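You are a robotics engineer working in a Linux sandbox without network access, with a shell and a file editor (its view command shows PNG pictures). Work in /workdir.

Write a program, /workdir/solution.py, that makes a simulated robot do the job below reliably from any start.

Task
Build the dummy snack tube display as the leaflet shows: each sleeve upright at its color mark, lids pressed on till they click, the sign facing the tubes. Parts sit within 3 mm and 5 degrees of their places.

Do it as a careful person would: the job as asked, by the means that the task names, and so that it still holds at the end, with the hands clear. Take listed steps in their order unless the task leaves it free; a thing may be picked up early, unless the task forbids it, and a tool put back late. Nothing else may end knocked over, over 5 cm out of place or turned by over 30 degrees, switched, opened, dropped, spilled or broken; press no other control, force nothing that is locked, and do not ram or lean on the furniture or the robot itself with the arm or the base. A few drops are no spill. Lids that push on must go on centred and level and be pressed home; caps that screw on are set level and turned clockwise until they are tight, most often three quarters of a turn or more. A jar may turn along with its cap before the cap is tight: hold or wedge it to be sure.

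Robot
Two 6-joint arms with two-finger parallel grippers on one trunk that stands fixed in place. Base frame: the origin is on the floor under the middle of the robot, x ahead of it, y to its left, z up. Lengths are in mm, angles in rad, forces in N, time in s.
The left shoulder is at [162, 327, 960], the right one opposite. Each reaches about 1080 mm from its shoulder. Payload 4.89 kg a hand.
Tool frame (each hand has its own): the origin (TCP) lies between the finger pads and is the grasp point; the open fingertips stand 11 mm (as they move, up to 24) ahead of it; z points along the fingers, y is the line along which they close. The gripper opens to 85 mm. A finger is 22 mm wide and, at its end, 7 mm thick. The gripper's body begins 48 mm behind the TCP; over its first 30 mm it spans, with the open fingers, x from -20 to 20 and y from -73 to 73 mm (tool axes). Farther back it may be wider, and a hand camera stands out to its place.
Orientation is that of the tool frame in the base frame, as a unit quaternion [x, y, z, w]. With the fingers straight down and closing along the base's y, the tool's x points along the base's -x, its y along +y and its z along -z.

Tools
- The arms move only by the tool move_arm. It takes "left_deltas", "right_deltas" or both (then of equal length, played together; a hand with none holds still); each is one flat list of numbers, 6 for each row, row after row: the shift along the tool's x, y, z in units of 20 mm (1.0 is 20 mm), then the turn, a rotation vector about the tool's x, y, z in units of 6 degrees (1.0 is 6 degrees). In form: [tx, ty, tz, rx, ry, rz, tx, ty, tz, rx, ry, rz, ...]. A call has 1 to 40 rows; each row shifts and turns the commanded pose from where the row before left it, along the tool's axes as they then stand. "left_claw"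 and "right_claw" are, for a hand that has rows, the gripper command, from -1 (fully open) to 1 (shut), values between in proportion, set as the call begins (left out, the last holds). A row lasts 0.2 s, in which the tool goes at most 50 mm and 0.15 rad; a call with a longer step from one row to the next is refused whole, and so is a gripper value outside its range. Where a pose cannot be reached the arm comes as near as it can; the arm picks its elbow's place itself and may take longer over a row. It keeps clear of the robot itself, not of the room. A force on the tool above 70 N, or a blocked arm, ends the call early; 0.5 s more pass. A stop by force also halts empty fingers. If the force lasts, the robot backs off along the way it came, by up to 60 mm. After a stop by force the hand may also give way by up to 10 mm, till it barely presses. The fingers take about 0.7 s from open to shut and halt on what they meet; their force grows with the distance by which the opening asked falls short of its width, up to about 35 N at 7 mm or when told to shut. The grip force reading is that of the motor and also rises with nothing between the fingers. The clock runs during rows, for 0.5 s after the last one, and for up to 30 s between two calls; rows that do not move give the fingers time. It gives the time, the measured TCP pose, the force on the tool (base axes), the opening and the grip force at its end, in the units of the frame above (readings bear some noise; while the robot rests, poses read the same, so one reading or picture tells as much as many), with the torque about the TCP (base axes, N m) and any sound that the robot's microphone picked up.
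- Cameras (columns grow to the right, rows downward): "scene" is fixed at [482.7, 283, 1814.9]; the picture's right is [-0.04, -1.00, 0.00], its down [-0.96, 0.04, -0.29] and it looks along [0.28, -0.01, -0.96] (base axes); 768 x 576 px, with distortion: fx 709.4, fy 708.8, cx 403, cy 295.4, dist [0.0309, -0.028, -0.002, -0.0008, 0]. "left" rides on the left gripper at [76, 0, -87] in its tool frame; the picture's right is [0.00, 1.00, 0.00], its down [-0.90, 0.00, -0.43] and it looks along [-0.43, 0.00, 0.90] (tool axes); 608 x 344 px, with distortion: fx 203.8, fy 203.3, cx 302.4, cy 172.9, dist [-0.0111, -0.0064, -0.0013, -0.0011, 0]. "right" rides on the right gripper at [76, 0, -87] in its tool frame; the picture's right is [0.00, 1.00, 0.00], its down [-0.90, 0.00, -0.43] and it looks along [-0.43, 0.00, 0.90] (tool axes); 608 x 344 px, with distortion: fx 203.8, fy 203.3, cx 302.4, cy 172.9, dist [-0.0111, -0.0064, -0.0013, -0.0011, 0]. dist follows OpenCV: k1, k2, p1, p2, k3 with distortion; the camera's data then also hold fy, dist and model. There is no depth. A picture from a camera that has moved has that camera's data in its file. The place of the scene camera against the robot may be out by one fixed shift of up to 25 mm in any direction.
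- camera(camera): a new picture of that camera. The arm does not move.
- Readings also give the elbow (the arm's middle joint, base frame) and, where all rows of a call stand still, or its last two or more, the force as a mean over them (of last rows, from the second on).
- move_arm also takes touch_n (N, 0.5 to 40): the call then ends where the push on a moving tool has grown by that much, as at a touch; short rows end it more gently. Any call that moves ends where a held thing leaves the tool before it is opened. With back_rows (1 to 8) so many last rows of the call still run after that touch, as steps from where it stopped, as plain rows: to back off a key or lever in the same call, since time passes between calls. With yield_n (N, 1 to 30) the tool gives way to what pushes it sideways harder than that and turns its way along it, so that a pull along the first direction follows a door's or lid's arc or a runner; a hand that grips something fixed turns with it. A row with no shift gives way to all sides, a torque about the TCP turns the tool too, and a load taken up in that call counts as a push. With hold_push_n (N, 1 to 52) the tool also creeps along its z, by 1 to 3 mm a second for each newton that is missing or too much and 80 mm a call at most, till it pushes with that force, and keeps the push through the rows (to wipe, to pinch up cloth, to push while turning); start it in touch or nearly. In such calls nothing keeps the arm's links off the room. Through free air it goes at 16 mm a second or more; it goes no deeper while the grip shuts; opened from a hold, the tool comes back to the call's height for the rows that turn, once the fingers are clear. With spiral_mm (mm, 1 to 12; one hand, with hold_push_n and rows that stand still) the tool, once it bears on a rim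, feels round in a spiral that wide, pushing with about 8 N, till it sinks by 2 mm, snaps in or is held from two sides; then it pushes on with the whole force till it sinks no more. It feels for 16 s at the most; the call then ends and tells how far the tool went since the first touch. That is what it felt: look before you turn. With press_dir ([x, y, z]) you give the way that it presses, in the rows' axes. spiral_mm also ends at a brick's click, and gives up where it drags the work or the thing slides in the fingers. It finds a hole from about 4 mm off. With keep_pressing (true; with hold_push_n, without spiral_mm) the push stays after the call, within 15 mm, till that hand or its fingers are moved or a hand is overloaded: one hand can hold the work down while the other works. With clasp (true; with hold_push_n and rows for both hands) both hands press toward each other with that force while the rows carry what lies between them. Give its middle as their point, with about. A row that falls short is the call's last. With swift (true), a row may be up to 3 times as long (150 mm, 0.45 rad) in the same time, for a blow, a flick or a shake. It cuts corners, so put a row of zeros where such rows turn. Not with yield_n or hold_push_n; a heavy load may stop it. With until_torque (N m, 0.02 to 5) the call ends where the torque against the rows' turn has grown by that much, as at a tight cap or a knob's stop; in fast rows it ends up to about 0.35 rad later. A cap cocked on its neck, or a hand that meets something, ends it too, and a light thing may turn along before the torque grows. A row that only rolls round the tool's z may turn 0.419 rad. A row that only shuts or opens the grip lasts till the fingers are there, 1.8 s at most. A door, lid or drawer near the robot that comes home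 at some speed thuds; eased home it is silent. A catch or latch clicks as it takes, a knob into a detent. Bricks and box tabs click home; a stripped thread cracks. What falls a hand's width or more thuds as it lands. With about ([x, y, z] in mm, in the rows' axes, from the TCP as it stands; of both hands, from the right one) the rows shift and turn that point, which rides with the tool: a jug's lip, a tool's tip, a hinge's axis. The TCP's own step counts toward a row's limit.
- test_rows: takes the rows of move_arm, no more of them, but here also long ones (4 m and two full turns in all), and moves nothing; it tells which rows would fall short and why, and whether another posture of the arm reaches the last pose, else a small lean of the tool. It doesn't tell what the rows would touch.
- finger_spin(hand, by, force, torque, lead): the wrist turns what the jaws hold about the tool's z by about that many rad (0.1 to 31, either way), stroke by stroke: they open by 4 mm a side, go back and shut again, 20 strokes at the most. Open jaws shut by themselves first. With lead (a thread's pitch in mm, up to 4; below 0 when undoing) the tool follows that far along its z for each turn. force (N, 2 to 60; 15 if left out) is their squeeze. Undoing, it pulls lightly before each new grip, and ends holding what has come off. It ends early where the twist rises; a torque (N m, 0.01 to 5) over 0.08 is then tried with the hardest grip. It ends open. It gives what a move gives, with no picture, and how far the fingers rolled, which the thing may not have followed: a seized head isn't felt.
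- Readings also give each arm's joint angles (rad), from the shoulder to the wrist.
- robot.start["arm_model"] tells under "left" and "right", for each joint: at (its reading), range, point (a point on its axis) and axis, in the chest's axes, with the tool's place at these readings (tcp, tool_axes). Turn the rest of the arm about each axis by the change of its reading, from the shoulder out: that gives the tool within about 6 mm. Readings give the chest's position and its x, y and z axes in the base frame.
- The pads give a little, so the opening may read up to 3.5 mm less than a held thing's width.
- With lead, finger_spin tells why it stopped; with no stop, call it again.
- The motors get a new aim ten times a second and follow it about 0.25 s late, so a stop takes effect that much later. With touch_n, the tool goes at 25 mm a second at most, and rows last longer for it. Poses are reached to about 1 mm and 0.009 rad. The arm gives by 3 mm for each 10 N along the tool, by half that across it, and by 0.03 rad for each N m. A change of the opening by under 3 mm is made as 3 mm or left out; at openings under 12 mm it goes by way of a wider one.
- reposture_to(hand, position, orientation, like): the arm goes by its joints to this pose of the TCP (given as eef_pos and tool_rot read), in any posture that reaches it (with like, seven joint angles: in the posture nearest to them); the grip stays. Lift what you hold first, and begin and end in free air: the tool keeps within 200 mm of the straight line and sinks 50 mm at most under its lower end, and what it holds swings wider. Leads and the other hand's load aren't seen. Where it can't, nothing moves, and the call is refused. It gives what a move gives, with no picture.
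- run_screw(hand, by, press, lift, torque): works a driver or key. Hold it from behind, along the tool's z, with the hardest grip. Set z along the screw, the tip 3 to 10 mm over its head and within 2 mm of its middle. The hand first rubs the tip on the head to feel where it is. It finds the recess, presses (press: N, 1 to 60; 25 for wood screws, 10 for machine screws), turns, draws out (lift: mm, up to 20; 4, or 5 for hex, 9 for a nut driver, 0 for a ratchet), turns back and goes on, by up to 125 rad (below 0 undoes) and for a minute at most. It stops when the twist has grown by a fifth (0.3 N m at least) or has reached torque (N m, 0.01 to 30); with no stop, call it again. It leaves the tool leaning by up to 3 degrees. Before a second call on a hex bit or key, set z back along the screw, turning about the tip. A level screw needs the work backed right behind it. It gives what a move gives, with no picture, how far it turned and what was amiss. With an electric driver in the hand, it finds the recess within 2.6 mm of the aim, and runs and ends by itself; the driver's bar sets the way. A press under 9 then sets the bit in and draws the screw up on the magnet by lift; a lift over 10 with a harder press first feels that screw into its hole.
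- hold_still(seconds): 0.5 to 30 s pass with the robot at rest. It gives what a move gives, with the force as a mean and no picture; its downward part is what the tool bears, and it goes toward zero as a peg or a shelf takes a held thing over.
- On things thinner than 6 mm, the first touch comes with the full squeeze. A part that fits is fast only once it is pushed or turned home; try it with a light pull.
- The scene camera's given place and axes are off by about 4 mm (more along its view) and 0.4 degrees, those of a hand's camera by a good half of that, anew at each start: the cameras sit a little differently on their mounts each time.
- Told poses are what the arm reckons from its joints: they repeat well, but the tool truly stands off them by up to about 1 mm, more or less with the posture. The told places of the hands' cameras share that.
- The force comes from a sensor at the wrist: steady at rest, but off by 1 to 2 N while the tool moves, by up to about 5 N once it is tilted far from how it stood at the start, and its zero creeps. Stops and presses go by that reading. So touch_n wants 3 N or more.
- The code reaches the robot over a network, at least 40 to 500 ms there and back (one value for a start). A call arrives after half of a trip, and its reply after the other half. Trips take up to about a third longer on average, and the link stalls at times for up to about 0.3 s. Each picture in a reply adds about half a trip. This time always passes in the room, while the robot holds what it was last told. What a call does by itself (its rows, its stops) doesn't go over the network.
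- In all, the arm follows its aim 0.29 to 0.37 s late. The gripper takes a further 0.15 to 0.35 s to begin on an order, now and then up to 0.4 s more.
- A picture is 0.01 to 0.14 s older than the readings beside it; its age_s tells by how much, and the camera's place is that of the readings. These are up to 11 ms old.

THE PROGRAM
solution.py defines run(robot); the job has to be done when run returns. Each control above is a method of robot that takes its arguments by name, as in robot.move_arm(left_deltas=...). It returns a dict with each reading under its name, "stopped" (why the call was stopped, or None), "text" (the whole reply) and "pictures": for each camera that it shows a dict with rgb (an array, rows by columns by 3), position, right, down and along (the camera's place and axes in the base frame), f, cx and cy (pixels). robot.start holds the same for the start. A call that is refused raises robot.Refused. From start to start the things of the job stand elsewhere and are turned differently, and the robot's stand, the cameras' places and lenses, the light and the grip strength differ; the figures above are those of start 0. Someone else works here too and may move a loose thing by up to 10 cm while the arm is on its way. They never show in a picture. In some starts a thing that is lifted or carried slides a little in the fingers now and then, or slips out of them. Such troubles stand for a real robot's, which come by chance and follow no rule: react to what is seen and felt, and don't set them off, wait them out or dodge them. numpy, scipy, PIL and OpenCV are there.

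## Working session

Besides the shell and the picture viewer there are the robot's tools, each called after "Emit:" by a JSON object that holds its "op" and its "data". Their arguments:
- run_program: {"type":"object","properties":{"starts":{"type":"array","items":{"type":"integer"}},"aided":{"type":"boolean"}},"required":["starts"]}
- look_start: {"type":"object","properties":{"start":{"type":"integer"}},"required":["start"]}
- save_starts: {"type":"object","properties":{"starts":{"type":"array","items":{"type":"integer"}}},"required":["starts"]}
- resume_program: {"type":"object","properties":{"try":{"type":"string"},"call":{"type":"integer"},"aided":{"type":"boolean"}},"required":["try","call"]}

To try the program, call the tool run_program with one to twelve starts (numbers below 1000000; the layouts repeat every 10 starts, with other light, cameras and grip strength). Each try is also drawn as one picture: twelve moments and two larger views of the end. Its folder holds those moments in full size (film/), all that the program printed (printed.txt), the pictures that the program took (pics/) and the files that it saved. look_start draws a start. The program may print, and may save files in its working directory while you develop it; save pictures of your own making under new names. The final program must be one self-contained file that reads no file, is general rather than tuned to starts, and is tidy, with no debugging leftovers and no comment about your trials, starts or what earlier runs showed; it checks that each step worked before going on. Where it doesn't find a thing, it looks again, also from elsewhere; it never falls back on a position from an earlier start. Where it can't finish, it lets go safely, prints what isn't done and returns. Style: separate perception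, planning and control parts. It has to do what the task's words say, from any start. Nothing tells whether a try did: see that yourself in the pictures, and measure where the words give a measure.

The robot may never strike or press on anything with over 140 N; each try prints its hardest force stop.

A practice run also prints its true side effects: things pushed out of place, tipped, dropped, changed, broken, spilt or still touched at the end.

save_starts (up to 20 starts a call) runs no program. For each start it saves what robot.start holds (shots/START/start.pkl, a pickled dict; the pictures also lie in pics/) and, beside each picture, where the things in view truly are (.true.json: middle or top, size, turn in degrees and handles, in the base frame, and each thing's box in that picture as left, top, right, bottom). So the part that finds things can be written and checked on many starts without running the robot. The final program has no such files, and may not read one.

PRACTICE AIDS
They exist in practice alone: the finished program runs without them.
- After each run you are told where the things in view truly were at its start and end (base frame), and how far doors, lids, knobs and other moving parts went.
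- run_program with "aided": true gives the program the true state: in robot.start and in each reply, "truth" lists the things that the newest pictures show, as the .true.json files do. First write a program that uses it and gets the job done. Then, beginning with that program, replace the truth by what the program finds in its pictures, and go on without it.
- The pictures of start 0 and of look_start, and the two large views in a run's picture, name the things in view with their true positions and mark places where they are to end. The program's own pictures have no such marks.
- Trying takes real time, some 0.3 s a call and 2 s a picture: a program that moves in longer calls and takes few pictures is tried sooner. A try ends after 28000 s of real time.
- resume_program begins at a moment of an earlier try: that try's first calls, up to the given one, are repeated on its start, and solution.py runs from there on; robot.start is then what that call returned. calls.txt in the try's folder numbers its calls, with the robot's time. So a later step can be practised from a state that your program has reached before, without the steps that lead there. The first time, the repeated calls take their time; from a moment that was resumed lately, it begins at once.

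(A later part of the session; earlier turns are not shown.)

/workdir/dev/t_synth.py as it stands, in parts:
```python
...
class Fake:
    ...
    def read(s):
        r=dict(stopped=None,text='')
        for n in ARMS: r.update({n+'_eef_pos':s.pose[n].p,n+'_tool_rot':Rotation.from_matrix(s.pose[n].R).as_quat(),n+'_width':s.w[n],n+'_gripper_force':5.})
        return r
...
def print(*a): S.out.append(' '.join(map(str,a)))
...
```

View /workdir/tmp/a.png

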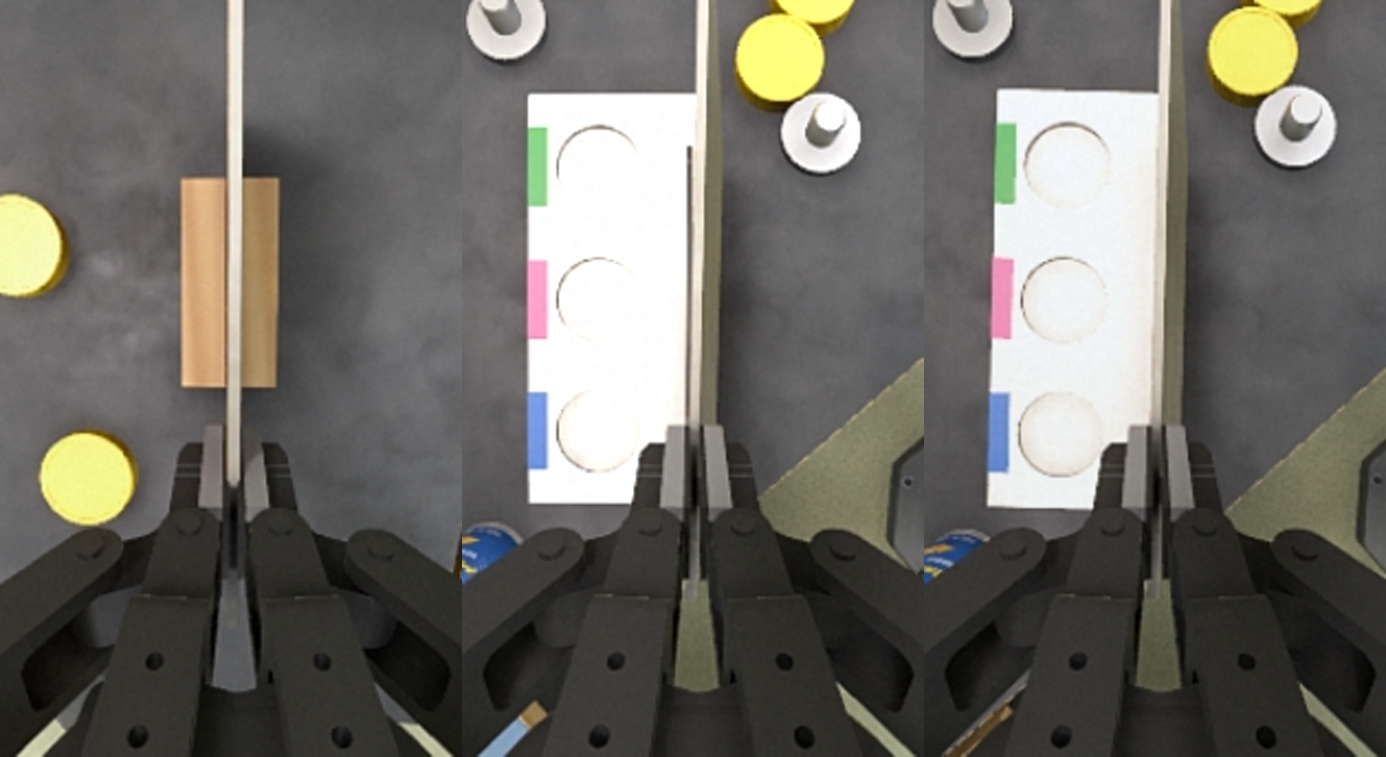

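View /workdir/tmp/b.png

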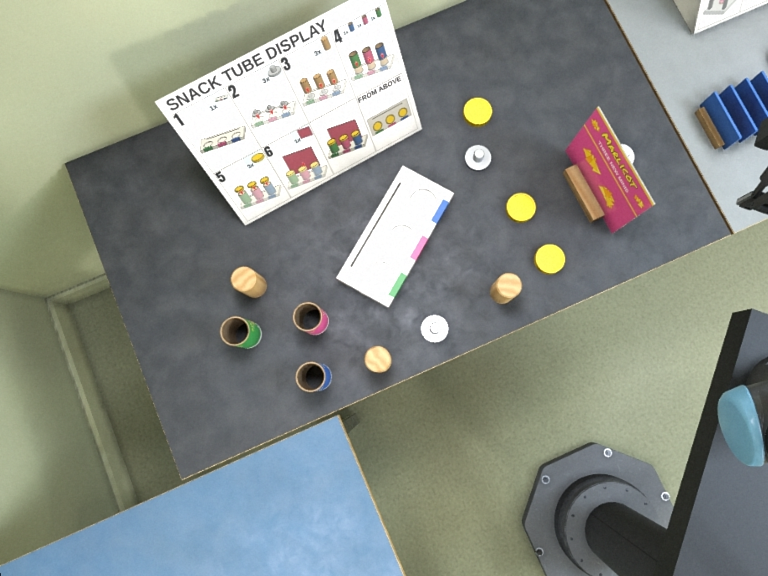

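```bash
cd /workdir/dev; sed -n 1,178p p1_world.py
```

```text
def small_motion(values):
    return Frame(np.array(values[:3], float), turn(values[3:6]))


def refit(sightings, frame, pivot, spread, reaches=(4.0, 2.5, 1.5, 1.5)):
    """Fits a thing's frame to its edges. Returns the frame and the fit.

    The spread tells how far it may shift along and turn about the pivot's axes, and the glow.
    """
    free = np.flatnonzero(spread)

    def placed(values):
        full = np.zeros(7)
        full[free] = values
        return pivot @ small_motion(full) @ pivot.inverse() @ frame, full[6]

    def model(values):
        moved, glow = placed(values)
        return [(sighting.view.frame.inverse() @ moved, glow) for sighting in sightings]

    fit = adjust(sightings, model, np.array(spread, float)[free], reaches)
    return placed(fit.values)[0], fit


def rate(view, kind, frame, depth):
    """How well a thing with this frame suits the picture, and the share of its outline that is in sight."""
    edges, share = edge_scores(view, kind, frame.p[None], frame.R, depth)
    return edges[0] * math.sqrt(color_scores(view, kind, frame.p[None], frame.R, depth, glare=True)[0]), share[0]


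def facing_pixels(view, frame, points, normals, depth, least_cosine=0.08):
    """The pixels of those of a thing's points that are in sight and face the camera."""
    local = view.frame.to_local(frame.to_world(points))
    facing = (unit(frame.to_local(view.frame.p) - points) * normals).sum(-1) > least_cosine
    return view.lens(local[view.unhidden(local, depth) & facing])


def color_counts(view, frame, points, normals, depth):
    """How many of those show each of the sleeves' colours."""
    pixels = facing_pixels(view, frame, points, normals, depth)
    return np.array([view.at(view.colors[name], pixels).sum() for name in COLORS], float)


def side_colors(view, sleeve, depth, heights=(20, 35, 50, 65, 75)):
    normals = np.array([heading(angle) for angle in np.arange(36) * np.pi / 18 for _ in heights])
    points = SHAPES["sleeve"].radius * normals + np.outer(np.tile(heights, 36), UP)
    return color_counts(view, sleeve.frame, points, normals, depth)


def end_evidence(view, part, depth):
    """How clearly a picture shows that a part lies this way round, not end for end; 1 or -1 is clear.

    A sleeve has a silver band round its foot, a core has a dark bore in its foot.
    """
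    top, evidence = SHAPES[part.kind].height, 0.0
    if part.kind == "sleeve":
        at_top, at_foot = (side_colors(view, part, depth, heights).max()
                           for heights in ((top - 2.5, top - 4), (2.5, 4)))
        evidence = (at_top - at_foot) / 30
    ring = np.array([heading(angle) for angle in np.arange(12) * np.pi / 6])
    for z, side in ((0.0, -1), (top, 1)) if part.kind == "core" else ():
        middle, rim = (view.at(view.rgb, facing_pixels(view, part.frame, radius * ring + z * UP, side * UP, depth, 0.2))
                       for radius in (CORE_BORE - 6, CORE_BORE + 6))
        if min(len(middle), len(rim)) > 8:
            evidence += side * math.tanh((middle.mean() / (rim.mean() + 1) - 0.86) / 0.1)
    return evidence


FOUND = 0.6         # the least score of a thing that is found anew
FAINT = 0.35        # the same, where nothing better is found
STILL_THERE = 0.42  # the least score of a thing that is seen where it is expected
PART_HEIGHT = 86.0  # no part stands taller on the table


class World:
    """What is known of the table, kept up to date from the pictures."""

    def __init__(self):
        self.table_z = NOMINAL_TABLE_Z
        self.cameras = {"scene": Calibration(30.0), "left": Calibration(2.5), "right": Calibration(2.5)}
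        self.stand = self.leaflet = self.rest = self.sign = None
        self.stand_home = None          # the stand's frame as measured from many sides
        self.marks = None               # the colour at each pocket
        self.loose = []                 # the parts that are not yet in the display
        self.stacks = ([], [], [])      # the parts at each pocket, from the bottom up
        self.held = self.holder = self.grip = None      # a thing, the hand's name, its frame in the tool's
        self.last_seen = None           # the place of the thing that was last missed
        self.fell_from = 0.0            # the height of its top over the table
        self.ruled_out = []             # (kind, place) of what looked like a part and was none
        self.trodden = []               # places on which things have stood: the table spans them

    def things(self, without=()):
        every = [self.stand, self.leaflet, self.rest, self.sign, *self.loose, *itertools.chain(*self.stacks)]
        return [thing for thing in every if thing and thing is not self.held and thing not in without]

    def lacking(self, kind):
        """How many parts of a kind are unaccounted for."""
        return 3 - sum(thing.kind == kind for thing in itertools.chain(self.loose, *self.stacks))

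    def is_complete(self):
        return self.stand and self.sign and not any(self.lacking(kind) for kind in SHAPES)

    def headroom(self):
        """The height over the table below which there may be something that is not where it is thought to be."""
        if not (self.sign and self.sign.sure):
            return SIGN_HEIGHT + 40
        if self.marks is None or self.is_complete() and all(part.sure for part in self.loose):
            return PART_HEIGHT + 18
        return max(PART_HEIGHT + STAND_HEIGHT, self.fell_from) + 15

    def open_pockets(self, kind):
        """Those at which a part of this kind comes next."""
        return [index for index, stack in enumerate(self.stacks) if len(stack) == list(SHAPES).index(kind)]

    def pocket(self, index):
        """The middle of a pocket's floor."""
        return self.stand.frame.to_world([POCKET_X[index], POCKET_Y, STAND_HEIGHT - POCKET_DEPTH])

    def seat(self, index, kind):
        """Where the foot of the next part at a pocket belongs: centred on the part that is there."""
        stack = self.stacks[index]
        middle = stack[-1].frame.p if stack else self.pocket(index)
        return np.r_[middle[:2], self.pocket(index)[2] + SHAPES[kind].seat]

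    def slot(self):
        """The frame of the sign once it is home."""
        return self.stand.frame @ Frame(np.array([0.0, SLOT_Y, STAND_HEIGHT - SLOT_DEPTH]))

    def ground(self, step, near=None, within=750.0):
        """A grid of points on the table's plane, or on the stand where that is."""
        if self.stand is None:
            return grid(np.arange(350, 1200, step), np.arange(-1150, 1150, step), [self.table_z])
        offsets = grid(*[np.arange(-within, within, step)] * 2, [0])
        return self.ground_under((self.stand.frame.p if near is None else near)
                                 + offsets[np.linalg.norm(offsets, axis=1) < within])

    def ground_under(self, points, inset=0.0):
        """The points of the table, or of the stand's top, under these."""
        below = points * [1, 1, 0] + self.table_z * UP
        return below + np.multiply.outer(self.stand.distance(below + STAND_HEIGHT / 2 * UP) < -inset, STAND_HEIGHT * UP)

    def stands_free(self, part):
        """Whether a part stands upright on the table."""
        return part.frame.tilt < 0.01 and abs(part.frame.p[2] - self.table_z) < 1.5

    def move_stand(self, frame):
        """The parts in the display go along."""
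        change = frame @ self.stand.frame.inverse()
        for thing in [self.stand, *itertools.chain(*self.stacks)]:
            thing.frame = change @ thing.frame

    def take_up(self, thing, holder, grip):
        self.held, self.holder, self.grip = thing, holder, grip

    def let_go(self):
        """Takes note that the held thing is out of the fingers, and returns it."""
        thing = self.held
        self.held = self.holder = self.grip = None
        return thing

    def doubt(self, thing):
        """Takes note that a thing may have been moved, or have fallen from where it was."""
        thing.sure, self.last_seen = False, thing.centre
        self.fell_from = thing.surface()[:, 2].max() - self.table_z

    def stack(self, part, index):
        part.sure = True
        self.loose.remove(part)
        self.stacks[index].append(part)

    def unstack(self, index):
        self.loose.append(self.stacks[index].pop())
        self.doubt(self.loose[-1])

    # ---- finding what is not known
```

```bash
cd /workdir/dev; sed -n 254,540p p1_world.py; grep -m3 "survey" /workdir/runs/049_start217/trace.txt | cut -c1-330
```

```text
    def is_seated(self, part, index):
        """Whether a part is home at a pocket. A weight on the pocket's rim is only a little higher, at one side."""
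        off = part.frame.p - self.seat(index, part.kind)
        highest = off[2] + SHAPES[part.kind].radius * math.sin(part.frame.tilt)
        return (part.upright and np.linalg.norm(off) < 3.5 and (part.kind != "weight" or highest < 2.6)
                and (part.kind != "sleeve" or part.color == self.marks[index]))

    def _rough_frames(self, part, views, depths):
        """Frames that suit the views: bred from ways to rest, to be seated or to lean, and from any pose at all."""
        kind, ground = part.kind, self.ground(4.0, part.centre, 135.0)
        groups = [[frame for view, depth in zip(views, depths) for _, frame in find(view, kind, ground, depth, tilt, 2)]
                  for tilt in (0.0,) + FALLEN_TILTS[kind]]
        groups += [[Frame(self.seat(index, kind)) for index in self.open_pockets(kind)],
                   [frame for frame in leaning(kind, self.stand) if math.dist(frame.p[:2], part.centre[:2]) < 150]]
        for group in filter(None, groups):
            yield swarm(views, depths, kind, np.array([Thing(kind, frame).centre for frame in group]),
                        np.array([frame.R[:, 2] for frame in group]))
        random = np.random.default_rng(0)
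        centres = np.r_[part.centre[:2], self.table_z] + random.uniform((-90, -90, 8), (90, 90, 160), (30000, 3))
        yield swarm(views, depths, kind, centres, random.normal(size=centres.shape))

    def _credit(self, guess, views, depths):
        """How well a guess at a part suits the views; nothing if it can't be so.

        Glare may wash out an upright part in one of the views. Any other pose has to suit them all.
        """
        if guess.kind == "lid" and guess.frame.tilt > np.pi / 2:
            guess.frame = guess.frame @ upside_down(SHAPES["lid"].height)
        points = guess.surface()
        sunk = (np.maximum(self.ground_under(points, 4.0)[:, 2] - POCKET_DEPTH, self.table_z) - points[:, 2]).max()
        seated = any(self.is_seated(guess, index) for index in self.open_pockets(guess.kind))
        known = any(other.kind == guess.kind and other.sure and other.distance(guess.centre) < 3
                    for other in self.things())
        if known or not seated and sunk > (3.5 if guess.kind == "weight" else 5):
            return 0.0
        ratings = sorted(rate(view, guess.kind, guess.frame, depth) for view, depth in zip(views, depths))
        scores, shares = np.array(ratings).T
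        score = np.average(scores, weights=np.minimum(np.arange(len(scores)) + 0.5, 1))
        if guess.frame.tilt > 0.2:
            score = (scores[shares > 0.6] + 0.15).min(initial=score)
        if guess.kind == "sleeve":
            guess.votes = sum(side_colors(view, guess, depth) for view, depth in zip(views, depths))
            if guess.color is None:
                return 0.0
        return score + 0.15 * math.tanh(sum(end_evidence(view, guess, depth) for view, depth in zip(views, depths)))

    def _settled(self, part, views, depths):
        """A part's frame, set right on the ground if the views agree with that."""
        kind, frame = part.kind, Frame(part.frame.p, axes_along(part.frame.R[:, 2]))
        for tilt in (0.0, np.pi / 2, np.pi):
            rested = Thing(kind, resting(kind, self.ground_under(part.centre), frame.yaw, tilt))
            askew, gap = abs(frame.tilt - tilt), np.linalg.norm(rested.centre - part.centre)
            if askew < 0.15 and gap < 7:
                rested.frame = refit([Sighting(view, kind, depth) for view, depth in zip(views, depths)], rested.frame,
                                     Frame(rested.centre), [4, 4, 0, 0, 0, 0.1 * math.sin(tilt), 0.3])[0]
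                poorer = self._credit(part, views, depths) - self._credit(rested, views, depths)
                if poorer < 0.05 or askew < 0.07 and gap < 2.5:
                    return rested.frame
        return frame

    # ---- following what is known

    def measure(self, view, part, least_share=0.45):
        """Fits a resting part anew. Tells whether it is there, or None if too little of it is in sight."""
        depth, error = view.depth_of(self.things([part])), view.error(part.frame.p)
        if rate(view, part.kind, part.frame, depth)[1] < least_share:
            return None
        slack = 1.5 * max(min(part.error, 5.0), min(error, 5.0)) + 1
        reach = np.clip(slack * view.focal[0] / np.linalg.norm(part.centre - view.frame.p), 3, 7)
        frame, fit = refit([Sighting(view, part.kind, depth)], part.frame, Frame(part.centre),
                           [slack, slack, 0, 0, 0, 0 if part.upright else 0.1, 0.3], (reach, 2.5, 1.5, 1.5))
        score, share = rate(view, part.kind, frame, depth)
        if score < STILL_THERE and (fit.match < 0.55 or error > 1.5):
            return False if share > 0.75 and score < 0.25 and fit.match < 0.45 else None
        if error <= part.error + 0.3 or np.linalg.norm(frame.p - part.frame.p) > slack:
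            part.frame, part.error = frame, error
        if part.kind == "sleeve":
            part.votes = part.votes + side_colors(view, part, depth)
        return True

    def review(self, view):
        """Checks the loose parts that are well in sight, doubting those that are gone. Returns those seen."""
        seen = []
        for part in self.loose:
            near = part is not self.held and part.sure and view.error(part.frame.p) < view.calibration.slack + 4
            there = self.measure(view, part) if near else None
            if there:
                seen.append(part)
            elif there is False:
                self.doubt(part)
        return seen

    def measure_stand(self, view, also=()):
        """Fits the stand anew in a hand's view. Tells whether it is seen.

        Unless the picture clearly shows that it has moved, it is taken to be near its home.
        """
        depth, home = view.depth_of(self.things() + list(also)), self.stand_home
        if home:
            frame, fit = self._fit_stand(view, depth, home, [1.2, 1.2, 0.5, 0, 0, 0.005])
            moved = np.abs(Thing("stand", frame).surface() - Thing("stand", home).surface()).max()
            if fit.count > 25 and fit.match > (0.45 if moved < 2 else 0.7):
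                self.move_stand(frame)
                self.stand_home = frame if moved > 3 else home
            if fit.count <= 25 or fit.match > 0.45:
                return True
        places = grid(*[np.arange(-130, 131, 8.0)] * 2, [0]) + self.stand.frame.p
        roughs = [self.stand.frame] + [frame for _, frame in find(view, "stand", places, depth, 0.0, 2)]
        tries = [self._fit_stand(view, depth, rough, [3, 3, 1 if home else 4, 0, 0, 0.02]) for rough in roughs]
        frame, fit = max(tries, key=lambda pair: pair[1].match * (pair[1].count > 40))
        if fit.count <= 40 or fit.match < 0.7:
            return False
        self.move_stand(frame)
        self.stand_home = home and frame
        return True

    @staticmethod
    def _fit_stand(view, depth, rough, slack):
        return refit([Sighting(view, "stand", depth)], rough, rough, slack + [0.3], (6.0, 3.0, 2.0, 1.5, 1.5))

    def register(self, view, slack):
        """Corrects the place of a view's camera by the stand. Tells whether that is seen well enough."""
        rough, depth = view.frame, view.depth_of(self.things() + [self.held] * bool(self.held))
        fit = adjust([Sighting(view, "stand", depth)],
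                     lambda values: [((rough @ small_motion(values)).inverse() @ self.stand.frame, values[6])],
                     [slack] * 3 + [0.005] * 3 + [0.3], (4.0, 3.0, 2.0, 1.5))
        if fit.match > 0.45:
            view.frame = rough @ small_motion(fit.values)
        return fit.match > 0.45

    def calibrate_hand(self, name, views):
        """Fits the true place of a hand's camera to several views of the stand; the first time also the stand's."""
        stand, first = self.stand.frame, self.stand_home is None
        sightings = [Sighting(view, "stand", view.depth_of(self.things())) for view in views]

        def placed(values):
            return Frame(stand.p + values[:3], turn_z(values[3]) @ stand.R)

        def model(values):
            frame, correction = placed(values), small_motion(values[4:10])
            return [((view.told @ correction @ small_motion(own)).inverse() @ frame, own[6])
                    for view, own in zip(views, values[10:].reshape(-1, 7))]

        of_stand = [6, 6, 6, 0.03] if first else [0.01, 0.01, 0.01, 0.0001]
        of_camera, of_view = [3, 3, 3, 0.006, 0.006, 0.006], [0.2, 0.2, 0.2, 0.0007, 0.0007, 0.0007, 0.4]
        fit = adjust(sightings, model, of_stand + of_camera + of_view * len(views), (9.0, 6.0, 3.0, 2.0, 1.5, 1.5))
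        if fit.match < (0.87 if first else 0.75):
            return False
        self.cameras[name] = Calibration(0.0 if first else 1.0, small_motion(fit.values[4:10]))
        self.move_stand(placed(fit.values))
        self.stand_home, self.table_z = self.stand.frame, self.stand.frame.p[2]
        for view in views:
            view.frame, view.calibration = view.told @ self.cameras[name].correction, self.cameras[name]
        return True

    def align_scene(self, view, stand_as_seen):
        """Corrects the scene camera, and all that it has found, by the stand's true place."""
        shift = self.stand.frame.p - stand_as_seen
        for thing in self.things([self.stand]):
            thing.frame, thing.error = thing.frame.shifted(shift), 4.0
        rough = view.frame = view.frame.shifted(shift)
        self.register(view, 15.0)
        self.cameras["scene"] = view.calibration = Calibration(2.0, view.told.inverse() @ view.frame)
        for thing, tilt in [(self.leaflet, LEAFLET_LEAN), (self.rest, 0.0)] + [(part, 0.0) for part in self.loose]:
            if thing:
                ray = rough.to_local(thing.centre) @ view.frame.R.T
                place = view.frame.p + ray * (thing.centre[2] - view.frame.p[2]) / ray[2]
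                thing.frame = resting(thing.kind, np.r_[place[:2], self.table_z], thing.frame.yaw, tilt)
        if self.rest:
            self.sign.frame = self.rest.frame.shifted(REST_FLOOR * UP)
        self.trodden = [thing.frame.p for thing in self.things()]

    def read_marks(self, views):
        counts = np.zeros((3, len(COLORS)))
        for view in views:
            depth = view.depth_of(self.things())
            for index, x in enumerate(POCKET_X):
                points = grid(x + np.linspace(-20, 20, 5), MARK_Y + np.array([-2, 2]), [STAND_HEIGHT])
                counts[index] += color_counts(view, self.stand.frame, points, UP, depth)
        order = max(itertools.permutations(range(3)), key=lambda order: counts[range(3), order].sum())
        if (counts[range(3), order] > 5).sum() >= 2:
            self.marks = [COLORS[index] for index in order]
        return self.marks

    def measure_held(self, view, tool):
        """Sees whether the held part has slid or turned between the pads, and how. Tells whether it is seen.

        A slide is believed only if it suits the picture clearly better, a turn the more so, above all a lid's.
        """
        kind, before, depth = self.held.kind, tool @ self.grip, view.depth_of([])
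        pads, slack = tool @ Frame(np.array([0.0, 0.0, 8.0])), np.array([2, 0.3, 2, 0.004, 0.025, 0])

        def fitted(frame, shares, doubt):
            sighting = Sighting(view, kind, depth, self.stand, aloft=True)
            frame, fit = refit([sighting], frame, pads, [*slack * shares, 0.3], (2.5, 2.0, 1.5, 1.5))
            return fit.match - doubt - (1.2 if kind == "lid" else 0.3) * angle_between(frame, before), fit.match, frame

        def slid(angle):
            tipped = before.turned(angle * tool.R[:, 1], pads.p)
            places = tipped.p + grid(np.arange(-15, 16, 1.5), [0], np.arange(-12, 25, 1.5)) @ tool.R.T
            return Frame(places[edge_scores(view, kind, places, tipped.R, depth, aloft=True)[0].argmax()], tipped.R)

        tries = [unmoved := fitted(before, [0.2, 1, 0.2, 1, 0.15, 1], 0.0)]
        if unmoved[1] < 0.8:
            tries += [fitted(frame, [1, 1, 1, 1, 0.1, 1], 0.05) for frame in (before, slid(0.0))]
            tries += [fitted(slid(angle), 1, 0.1) for angle in np.radians(np.arange(-33, 34, 3))]
        _, match, frame = best = max(tries, key=lambda fit: fit[0])
        if match > 0.28 and best is not unmoved:
            self.grip = tool.inverse() @ frame
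        self.held.frame = tool @ self.grip
        return match > 0.28

    def measure_held_sign(self, view, tool):
        """The same for the sign. Held off its middle, it is much more likely to turn than to slide."""
        before, pads = tool @ self.grip, tool @ Frame(PAD)
        sighting = Sighting(view, "sign", view.depth_of(self.things()), self.stand, aloft=True)
        slides = [np.zeros(3)] + [way * before.R[:, axis] for axis in (0, 2) for way in (-8, -4, 4, 8)]

        def fitted(angle, slide):
            frame, fit = refit([sighting], before.turned(angle * tool.R[:, 1], pads.p).shifted(slide), pads,
                               [0.7, 0.8, 0.7, 0.003, 0.015 if angle else 0.004, 0.003, 0.3], (2.5, 2.0, 1.5, 1.5))
            doubt = 0.08 * bool(angle) + 0.3 * abs(angle) + 0.17 * slide.any()
            return fit.match * (fit.count > 40) - doubt, frame

        score, frame = unmoved = fitted(0.0, slides[0])
        if score < 0.6:
            tries = [fitted(angle, slide) for angle in np.radians(np.arange(-15, 16, 1.5)) for slide in slides]
            score, frame = max(tries, key=lambda fit: fit[0])
        if score > max(unmoved[0], 0.25):
            self.grip = between_pads(tool.inverse() @ frame)
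        self.held.frame = tool @ self.grip

    def measure_placed(self, view, part, index):
        """Fits a part that has just been let go at a pocket. Tells whether it is seen in its place.

        Glare may wash out most of a weight's edges against the white stand.
        """
        depth = view.depth_of([thing for thing in self.things([part])
                               if np.linalg.norm((thing.frame.p - part.frame.p)[:2]) > 20])
        slack, least = (0.4, 0.15) if part.kind == "weight" else (1.5, 0.3)
        frame, fit = refit([Sighting(view, part.kind, depth)], part.frame, Frame(part.centre),
                           [slack, slack, slack / 2, 0, 0, 0, 0.3], (3.5, 2.0, 1.5, 1.5))
        part.frame = frame
        return (min(edge_scores(view, part.kind, frame.p[None], frame.R, depth)[0][0], fit.match) > least
                and np.linalg.norm(frame.p - self.pocket(index) - SHAPES[part.kind].seat * UP) < 4.0)

    def measure_sign(self, views):
        """Fits the upright sign to some views, turning its frame round if it faces the other way."""
        sign = self.sign
        depths = [view.depth_of(self.things([sign])) for view in views]
        points = grid(np.linspace(-85, 85, 8), [0], np.linspace(30, 170, 6))
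        redness = 0.0
        for view, depth, side in [(*pair, side) for pair in zip(views, depths) for side in (-1, 1)]:
            pixels = facing_pixels(view, sign.frame, points, np.array([0, side, 0]), depth, 0.2)
            redness -= side * (view.at(view.colors["red"], pixels).sum() - 0.25 * len(pixels))
        frame = sign.frame if redness >= 0 else sign.frame @ standing(0, 0, 0, np.pi)
        sightings = [Sighting(view, "sign", depth, self.stand) for view, depth in zip(views, depths)]
        slack = sign.error + 2
        reaches = (12.0, 8.0, 5.0, 3.0, 2.0, 1.5) if slack > 4 else (4.0, 2.5, 1.5)
        tries = [refit(sightings, frame.turned(lean * frame.R[:, 0], frame.p), frame,
                       [slack, slack, slack / 4, 0.04, slack / 400, slack / 150, 0], reaches)
                 for lean in (0.0, 0.018, -0.018, 0.036, -0.036, 0.054, -0.054)]
        frame, fit = max(tries, key=lambda pair: pair[1].match)
        if abs(redness) < 4 or fit.match < 0.35 or fit.count < 60:
            return False
        sign.frame, sign.error, sign.sure = frame, 1.0, True
        return True

    def sign_is_gone(self, view):
        """Whether a view shows that the sign is no longer where it was measured."""
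        sighting, frame = Sighting(view, "sign", view.depth_of(self.things([self.sign])), self.stand), self.sign.frame
        fit = refit([sighting], frame, frame, [1.5, 1.5, 0.5, 0.005, 0.002, 0.005, 0.3], (4.0, 2.0, 1.5))[1]
        return fit.count > 30 and fit.match < 0.42

    def sign_is_in_slot(self):
        ends = np.array([[-SIGN_HALF, 0, 0], [SIGN_HALF, 0, 0]])
        return (np.abs(self.slot().to_local(self.sign.frame.to_world(ends)) - ends) < (4.5, 5.0, 6.0)).all()

    def sign_lean(self):
        """How far the middle of the sign in its slot is off toward the stand's back."""
        return self.slot().to_local(self.sign.frame.to_world(SIGN_HEIGHT * UP))[1] / 2
   survey st(847,-444) le(1070,-569,t30) re(513,-672) si(513,-672) li(545,-509) li(633,-589) li(783,-751) slp(935,-230) slb(889,-131) slg(1048,-159) we(749,-659) co(790,-203) co(611,-416) we(710,-299) co(1074,-253) we(478,-762) (16s)
```

```bash
cd /workdir; python3 - <<'E'
import glob,re,collections
idx=collections.Counter(); n=0; ev=[]; signs=0
for f in sorted(glob.glob('runs/*/trace.txt')):
    L=open(f).read().split('\n'); k=0; kind=None; 
    if not any(l.startswith('--- step 0 ') for l in L): continue
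    n+=1
    for l in L:
        if l.startswith('== '): k+=1; kind=l.split()[2]
        if 'grip_sign' in l and 'open=0' in l: k+=1; kind='sign'; signs+=1
        if l.startswith('!!') and ('left the' in l or 'slid far' in l or 'not seen in the fingers' in l): ev.append((f.split('/')[1],k,kind,l[-40:])); 
print(n,signs)
print(collections.Counter(e[1] for e in ev)); print(collections.Counter(e[2] for e in ev))
print(' '.join(f"{e[0][:3]}:{e[0][9:]}:{e[1]}{e[2][0]}" for e in ev))
E
grep -h "SLID" runs/0[2-5]*/trace.txt | wc -l; for f in runs/0[2-5]*/trace.txt; do awk -v f=$f '/grip_sign/{s=1} s&&/SLID/{print f, $0}' $f; done | cut -c1-150 | head -30; grep -h "sign/carry" runs/0[2-5]*/trace.txt | grep -o "w[0-9.]*/[0-9.]*" | awk -F/ '$2<31{print}' | tr '\n' ' '
```

```text
104 99
Counter({1: 6, 4: 5, 9: 4, 6: 3, 8: 3, 11: 3, 3: 3, 5: 2, 10: 2, 13: 1, 7: 1, 12: 1, 14: 1, 2: 1})
Counter({'weight': 15, 'sleeve': 13, 'core': 3, '[654.3': 1, '[972.': 1, '[785.9': 1, '[678.': 1, '[': 1})
017:23:1[ 017:23:5[ 017:26:6[ 017:26:13[ 017:28:4[ 021:30:1w 021:30:6c 021:31:1w 021:34:1w 026:46:8s 026:46:9s 026:46:10s 026:46:11s 026:48:7s 026:48:8s 026:48:9s 026:48:10s 026:48:11s 026:48:12s 026:48:14s 026:49:5w 032:46:1w 032:46:4w 032:46:9s 032:46:11s 036:55:4w 037:50:4w 037:54:3w 041:67:1w 041:67:3w 041:67:4w 041:67:8c 041:67:9c 044:71:6w 049:211:3w 049:218:2w
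114
runs/020_start24/trace.txt    measure_held True SLID [ 0.2 -0.3  1.3] 0.2 err[ 0.3 -0.4 -0.7] tilt 5
runs/021_start34/trace.txt    measure_held True SLID [5.7 0.1 3. ] 0.3 err[0.2 1.6 0.4] tilt 0
runs/021_start37/trace.txt    measure_held True SLID [-9.1 -0.6  9.1] 4.0 err[ 2.1 -0.6 -4.1] tilt 2
runs/021_start37/trace.txt    measure_held True SLID [-0.1  0.4 -5.7] 0.1 err[ 2.5 -0.1  1.4] tilt 1
runs/021_start38/trace.txt    measure_held True SLID [ 5.4  0.2 -2.1] 2.0 err[0.9 0.3 1.1] tilt 3
runs/021_start39/trace.txt    measure_held True SLID [-7.1 -0.4  4.2] 3.0 err[-2.  -1.   0.1] tilt 2
runs/026_start46/trace.txt    measure_held True SLID [ 9.3 -0.4  2.4] 3.0 err[ 0.  -1.4  2.1] tilt 2
runs/037_start54/trace.txt    measure_held True SLID [-0.6 -1.8  2.9] 0.2 err[-0.2 -0.8 -0.4] tilt 0
runs/037_start54/trace.txt    measure_held True SLID [-4.7  0.1 -2.5] 0.1 err[ 0.2 -2.8  4.7] tilt 0
runs/041_start64/trace.txt    measure_held True SLID [-2.8  0.6 -5.5] 0.1 err[-0.  -0.8  0.5] tilt 0
runs/041_start66/trace.txt    measure_held True SLID [-3.4  0.3 -1.4] 0.1 err[0.3 3.2 2.5] tilt 5
runs/041_start66/trace.txt    measure_held True SLID [ 3.4  0.6 -7. ] 0.8 err[-0.7 -2.6  8.2] tilt 1
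runs/041_start66/trace.txt    measure_held True SLID [-5.1  0.   4. ] 0.1 err[-0.1  2.8  4.5] tilt 5
runs/041_start66/trace.txt    measure_held True SLID [  4.4   0.2 -12. ] 0.0 err[-1.1 -2.3 14.5] tilt 0
runs/041_start66/trace.txt    measure_held True SLID [-4.6  0.2 11.3] 2.1 err[-0.2 -2.3  3. ] tilt 6
runs/041_start67/trace.txt    measure_held True SLID [4.3 0.2 1.1] 0.0 err[-1.9 -3.7  0.7] tilt 5
runs/041_start69/trace.txt    measure_held True SLID [ 1.9 -0.6 -0.4] 0.1 err[-1.1 -0.9  0.7] tilt 5
runs/042_start66/trace.txt    measure_held True SLID [ 1.8  0.5 -0.2] 0.1 err[-0.5 -2.2  1. ] tilt 0
runs/044_start71/trace.txt    measure_held True SLID [-14.2  -0.3   1.4] 4.9 err[-0.1  0.7  0.3] tilt 0
runs/045_start63/trace.txt    measure_held True SLID [17.5 -0.4  0.4] 4.8 err[ 0.7 -0.6 -0.6] tilt 5
runs/045_start73/trace.txt    measure_held True SLID [-15.8   1.   -6.1] 4.8 err[ 0.3  0.6 -0.5] tilt 5
runs/045_start83/trace.txt    measure_held True SLID [-13.7   0.1   7.2] 5.2 err[ 0.6 -0.5  1. ] tilt 5
runs/045_start93/trace.txt    measure_held True SLID [16.2 -0.   0.4] 4.9 err[0.7 1.6 1. ] tilt 5
runs/045_start93/trace.txt    measure_held True SLID [ 11.8  -0.2 -13. ] 5.8 err[ 0.2 -6.6 10.5] tilt 0
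runs/045_start93/trace.txt    measure_held True SLID [-12.3   1.   10.4] 6.1 err[-1.  -2.2  8. ] tilt 11
runs/045_start93/trace.txt    measure_held True SLID [ 12.9  -0.  -14.5] 7.4 err[ 0.6 -7.5 13. ] tilt 0
runs/045_start93/trace.txt    measure_held True SLID [-13.5   1.2  15. ] 7.6 err[-0.7 -1.9  7.7] tilt 13
runs/045_start93/trace.txt    measure_held True SLID [  8.3  -0.  -10.7] 5.9 err[ 0.6 -4.4 11.2] tilt 0
runs/045_start93/trace.txt    measure_held True SLID [-9.9  0.9 12.1] 6.5 err[-1.  -0.9  5.9] tilt 11
runs/046_start66/trace.txt    measure_held None SLID [13.7  0.   7.7] 5.0 err[-0.1  0.2 -0.2] tilt 5
w2.7/29.0 w2.7/29.0 w2.7/28.8 w2.7/29.0 w2.8/28.0 w2.8/27.6 w2.8/27.5 w2.8/25.8 w2.8/25.6 w2.9/25.6 w2.9/26.1 w2.9/25.8 w2.9/29.6 w2.9/29.2 w2.7/27.9 w2.7/28.0 w2.7/27.7 w2.7/27.4 w2.9/30.8 w2.9/30.4 w2.9/30.9 w2.9/29.8 w2.9/29.7 w2.9/29.8 w2.9/26.1 w2.9/26.5 w2.7/29.9 w2.7/29.5 w2.7/29.6 w2.7/29.7 w2.8/29.7 w2.8/29.7 w2.8/29.8 w2.8/30.6 w2.8/30.6 w2.8/30.3 w2.9/30.7 w2.9/24.0 w2.9/23.8 w2.8/29.7 w2.8/29.8 w2.9/30.9 w2.9/30.5 w2.7/28.1 w2.7/27.8 w2.9/29.8 w2.9/29.5 w2.9/29.7 w2.8/21.8 w2.8/21.2 w2.8/22.2 w2.9/21.2 w2.9/21.2 w2.9/21.0 w2.9/20.7 w3.0/27.1 w3.0/27.0 w3.0/26.5 w3.0/26.7 w3.0/26.8 w3.0/26.6 w3.0/27.9 w3.0/27.0 w3.0/26.3 w3.0/26.3 w2.8/30.4 w2.8/29.5 w2.8/26.6 w2.8/26.3 w2.8/26.2 w2.8/26.0 w3.0/27.1 w3.0/26.7 w3.0/26.9 w3.0/26.5 w2.9/26.5 w2.9/27.2 w2.8/29.2 w2.8/29.2 w2.8/25.0 w2.8/25.5 w2.8/25.3 w2.8/24.7 w2.9/30.0 w2.9/30.2 w2.8/24.4 w2.8/23.8 w2.9/27.8 w2.9/27.9 w2.9/27.8 w2.7/30.4 w2.7/30.8 w2.7/30.9 w3.0/26.8 w3.0/26.7 w3.0/26.9 w3.2/21.3 w2.8/24.5 w2.8/23.6 w2.9/30.6 w2.9/30.3 w2.9/30.9 w2.9/30.9 w2.7/30.9 w2.8/24.9 w2.8/24.7 
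```

```bash
cd /workdir; for r in 041_start67 049_start211 049_start218 044_start71 037_start50 036_start55; do echo $r; grep -B3 "^!!.*left the" runs/$r/trace.txt | grep "^ \. " | sed 's/e\[.*F\[/F[/' | cut -c1-200; done | head -50; grep -h "carry" runs/049_start216/trace.txt | tail -3 | cut -c1-200;  awk '/grip_sign/{s=1} s&&/measure_held/{print}' runs/049_start216/trace.txt
```

```text
041_start67
 . 141.3 take/carry r n3  p[ 707.5 -304.2  797.3] F[-0.3  0.2 -2.7]  w22.0/35.6  
 . 143.1 take/carry r n14  p[ 750.1 -381.3  814.4] F[-0.8  0.4 -0.1]  w0.0/27.6 stopped in row 5 (right hand): the held thing left the tool; the commanded pose is now the measured one 
 . 218.9 take/carry r n3  p[ 750.4 -671.5  796.8] F[ 0.3  0.3 -1.7]  w21.5/36.0  
 . 220.4 take/carry r n11  p[ 796.4 -609.2  815.9] F[-0.1  0.4  0.2]  w0.0/28.4 stopped in row 4 (right hand): the held thing left the tool; the commanded pose is now the measured one 
 . 267.4 take/carry r n3  p[ 757.8 -663.9  797.4] F[ 0.1  0.1 -1.8]  w21.5/35.8  
 . 268.9 take/carry r n11  p[ 803.3 -621.1  821.5] F[-0.2  0.9  0.1]  w0.0/28.8 stopped in row 5 (right hand): the held thing left the tool; the commanded pose is now the measured one 
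049_start211
 . 187.9 take/carry l n3  p[978.3 132.6 797.7] F[-1.   1.1 -2.5]  w21.7/38.6  
 . 190.3 take/carry l n29  p[970.1 265.  798.9] F[-1.   0.4 -0.2]  w0.0/31.2 stopped in row 8 (left hand): the held thing left the tool; the commanded pose is now the measured one 
049_start218
 . 135.2 take/carry r n3  p[ 683.8 -634.3  797.8] F[ 0.2 -0.3 -0.8]  w0.0/34.3 stopped in row 3 (right hand): the held thing left the tool; the commanded pose is now the measured one 
044_start71
 . 320.3 take/carry l n3  p[982.2 193.  798.6] F[ 1.1  0.6 -2.7]  w21.6/34.9  
 . 321.7 take/carry l n22  p[961.3 276.4 799.3] F[ 0.3 -0.1 -0.8]  w0.0/25.7 stopped in row 5 (left hand): the held thing left the tool; the commanded pose is now the measured one 
037_start50
 . 197.9 take/carry l n3  p[683.2 292.2 795.8] F[-0.2  0.2 -2.5]  w21.6/30.6  
 . 200.9 take/carry l n11  p[791.7 379.5 815.8] F[-3.2  0.7  9.6]  w0.0/20.9  
036_start55
 . 193.2 take/carry l n3  p[668.7 127.3 796.9] F[ 0.6  0.  -1.9]  w22.0/30.9  
 . 195.3 take/carry l n19  p[750.4 246.5 797. ] F[-0.1 -0.4 -0.1]  w0.0/23.5 stopped in row 7 (left hand): the held thing left the tool; the commanded pose is now the measured one 
 . 559.3 fetch_sign/carry l n34  p[850.  231.9 948.4] e[ 1.2 -0.9 -0.8] r[ 1 -4  1] F[ 0.4  1.3 -0.5] T[-22   6   0] w2.9/37.7  
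 . 589.3 add_sign/carry l n4  p[850.6 243.6 950. ] e[ 0.   0.2 -0.5] r[-1  0 -1] F[ 0.1  0.9 -1.2] T[-16   0  -1] w2.9/37.5  
 . 590.8 add_sign/carry l n4  p[849.  231.9 948.9] e[ 0.1  0.6 -0.9] r[-5  2  0] F[ 0.1  1.5 -0.7] T[-25   1  -2] w2.9/37.5  
   measure_held None SLID [ 7.1 -0.   2.9] 2.5 
   measure_held None SLID [3.6 0.  1.6] 1.3 
   measure_held None same 
   measure_held None same 
```

```bash
cd /workdir/dev; cat p3_ctl.py
```

```text
# ======================================================================================
# Control
# ======================================================================================

class Trouble(Exception):
    """A step did not go as planned."""


class Lost(Trouble):
    """The held part has left the fingers."""


class Hand:
    """Moves one hand and keeps its readings.

    Rows count from the commanded pose, which the robot doesn't tell; the aim keeps track of it.
    The camera's told place is steadier than the told tool pose, so each picture trims the latter.
    """

    def __init__(self, rig, name):
        self.rig, self.name = rig, name
        self.arm = Arm(name, rig.robot.start)
        self.trim, self.falls_short = ORIGIN, False
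        self.aim = self.frame
        mount = self.frame.inverse() @ camera_frame(rig.robot.start["pictures"][name])
        usual = np.linalg.norm(mount.p - HAND_CAMERA.p) < 3 and angle_between(mount, HAND_CAMERA) < 0.01
        self.mount = HAND_CAMERA if usual else mount

    def _reading(self, key):
        return self.rig.readings[f"{self.name}_{key}"]

    def _told_frame(self):
        axes = Rotation.from_quat(self._reading("tool_rot")).as_matrix()
        return Frame(np.array(self._reading("eef_pos"), float), axes)

    @property
    def frame(self):
        """The tool's measured frame."""
        told = self._told_frame()
        return Frame(self.trim.p + told.p, self.trim.R @ told.R)

    @property
    def yaw(self):
        return tool_pose(self.aim)[3]

    @property
    def down(self):
        """The way down in the tool's axes."""
        return [float(value) for value in -self.aim.R[2]]

    @property
    def opening(self):
        return float(self._reading("width"))

    @property
    def grip_force(self):
        return float(self._reading("gripper_force"))

    @property
    def body(self):
        return self.arm.body(self.frame, self.opening)

    def picture(self):
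        picture = self.rig.picture(self.name)
        seen, told = camera_frame(picture) @ self.mount.inverse(), self._told_frame()
        self.trim = Frame(seen.p - told.p, seen.R @ told.R.T)
        if not self.falls_short:
            twist = Rotation.from_matrix(seen.R @ self.aim.R.T).as_rotvec()
            play = np.linalg.norm(twist) < 0.02     # the joints' play evens out over several pictures
            self.aim = Frame(seen.p, turn((0.15 if play else 1.0) * twist) @ self.aim.R)
        return picture

    def _call(self, rows, **options):
        """Why the call was stopped, if it was."""
        options[f"{self.name}_deltas"] = [float(value) for value in np.ravel(rows)]
        try:
            self.rig.move(**options)
        except self.rig.robot.Refused as refusal:
            return f"a move was refused: {refusal}"
        self.falls_short = "out of reach" in self.rig.readings["text"]
        return self.rig.readings["stopped"]

    def follow(self, frames, rest=0, opening=None, **options):
        """Runs through tool frames, one a row, then rests for some rows.

        Tells whether the touch that was asked for ended it. Any other stop is trouble.
        """
        rows = []
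        for frame in frames:
            step = self.aim.inverse() @ frame
            rows.append(np.r_[step.p / 20, Rotation.from_matrix(step.R).as_rotvec() / math.radians(6)])
            self.aim = frame
        rows += [np.zeros(6)] * rest
        if opening is not None:
            options[f"{self.name}_claw"] = float(np.clip(1 - opening / 42.5, -1, 1))
        for first in range(0, len(rows), 40):
            stopped = self._call(rows[first:first + 40], **options)
            if stopped:
                turned = angle_between(self.aim, self.frame) > 0.02
                self.aim = self.frame if turned else Frame(self.frame.p, self.aim.R)
                if "as much as was asked" in stopped:
                    return True
                raise (Lost if "left the tool" in stopped else Trouble)(stopped)
        return False

    def line(self, *goals, step=20.0, **options):
        """Goes straight to one tool frame after the other."""
        frames = []
        for start, goal in zip((self.aim, *goals), goals):
            spin = Rotation.from_matrix(start.R.T @ goal.R).as_rotvec()
            count = max(1, math.ceil(max(np.linalg.norm(goal.p - start.p), 200 * np.linalg.norm(spin)) / step))
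            frames += [Frame(start.p + share * (goal.p - start.p), start.R @ turn(share * spin))
                       for share in np.arange(1, count + 1) / count]
        return self.follow(frames, **options)

    def shift(self, by, **options):
        return self.line(self.aim.shifted(by), **options)

    def grip(self, opening):
        """Sets the fingers' opening and waits for them."""
        self.follow([], rest=3, opening=opening)
        return self.opening

    def holds(self, width):
        return max(width - 7, width / 3) < self.opening < width + 3 and self.grip_force > 0.6

    def take_hold(self, grasp):
        self.grip(grasp.width - grasp.squeeze)
        return self.holds(grasp.width)

    def back_off(self, distance=60.0):
        self.line(backed(self.aim, distance), step=15.0, rest=2)

    def press_down(self, force):
        """Presses straight down and eases off again, giving way sideways so that nothing is dragged."""
        for push in (force, 1.5):
            self.follow([], rest=6, hold_push_n=push, yield_n=1.5, press_dir=self.down)
        self.aim = self.frame

    def wipe(self, shift, force):
        """Goes along while it presses down."""
        self.shift(shift, step=3.0, rest=2, hold_push_n=force, press_dir=self.down)
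        self.aim = Frame(self.frame.p, self.aim.R)


class Rig:
    """The robot: its newest readings, what it has heard and its two hands."""

    def __init__(self, robot):
        self.robot, self.readings = robot, robot.start
        self.hands = [Hand(self, name) for name in ("left", "right")]
        self.snaps = 0

    def move(self, **options):
        self.readings = self.robot.move_arm(**options)
        self.snaps += any("heard" in line and ("snap" in line or "click" in line)
                          for line in self.readings["text"].splitlines())

    def picture(self, camera):
        return self.robot.camera(camera=camera)["pictures"][camera]
```

```bash
cd /workdir/dev; sed -n '/^# ---- the sign/,$p' p2_plan.py | head -140; grep -n "^# ----" p2_plan.py; grep -n "    def viewpoints" -A32 p2_plan.py
```

```text
343:# ---- moving things
606:# ---- moving the sign
302:    def viewpoints(self, target, distance, cost, margin):
303-        """The three cheapest tool frames from which the hand's camera has a free view of a target."""
304-        angles = grid(YAWS, np.arange(-5, 5) * 0.2, [0])
305-        axes = tool_frames(np.c_[np.zeros_like(angles), angles])[1]
306-        places = target - axes @ (HAND_CAMERA.p + distance * CAMERA_AIM)
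307-        spare, gaps, heights = self.check(places, axes, hand_balls(85.0))
308-        good = np.flatnonzero((spare > 12) & (gaps >= margin) & (heights.min(1) > self.world.headroom()))
309-        costs = [cost(*angles[i, :2], axes[i] @ CAMERA_AIM) for i in good] + 0.3 * self.whim(len(good))
310-        tools = (Frame(places[i], axes[i]) for i in good[costs.argsort()])
311-        return list(itertools.islice((tool for tool in tools if self.sees(tool.to_world(HAND_CAMERA.p), target)), 3))
312-
313-    def costs(self, choices, balls, least_gap):
314-        """What each choice of tool frames costs for being tight or far; infinite where it can't be done."""
315-        costs = np.full(len(choices), np.inf)
316-        downward = [i for i, (tool, *_) in enumerate(choices) if tool.R[2, 2] < -0.2 and abs(tool.R[2, 1]) < 0.5]
317-        if downward:
318-            spare, gaps = self.rate([choices[i] for i in downward], balls)
319-            tightness = 2.0 * np.maximum(least_gap + 9 - gaps, 0) + 0.3 * (FAR - gaps) + 0.8 * np.maximum(14 - spare, 0)
320-            costs[downward] = np.where((spare > 1) & (gaps > least_gap), tightness, np.inf)
321-        return costs + 12 * self.whim(len(costs))
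322-
323-
324-def posed_like(yaw, lean=0.0):
325-    """The cost of a viewpoint that should have this yaw and lean."""
326-    return lambda its_yaw, its_lean, _: abs(wrap(its_yaw - yaw)) + 3 * abs(its_lean - lean)
327-
328-
329-def looking_along(yaw, *directions):
330-    """The cost of a viewpoint that should look one of these ways, with the hand not far from this yaw."""
331-    return lambda its_yaw, its_lean, aim: (np.linalg.norm(aim - unit(np.array(directions)), axis=1).min()
332-                                           + 0.15 * abs(its_lean) + 0.06 * abs(wrap(its_yaw - yaw)))
333-
334-
```

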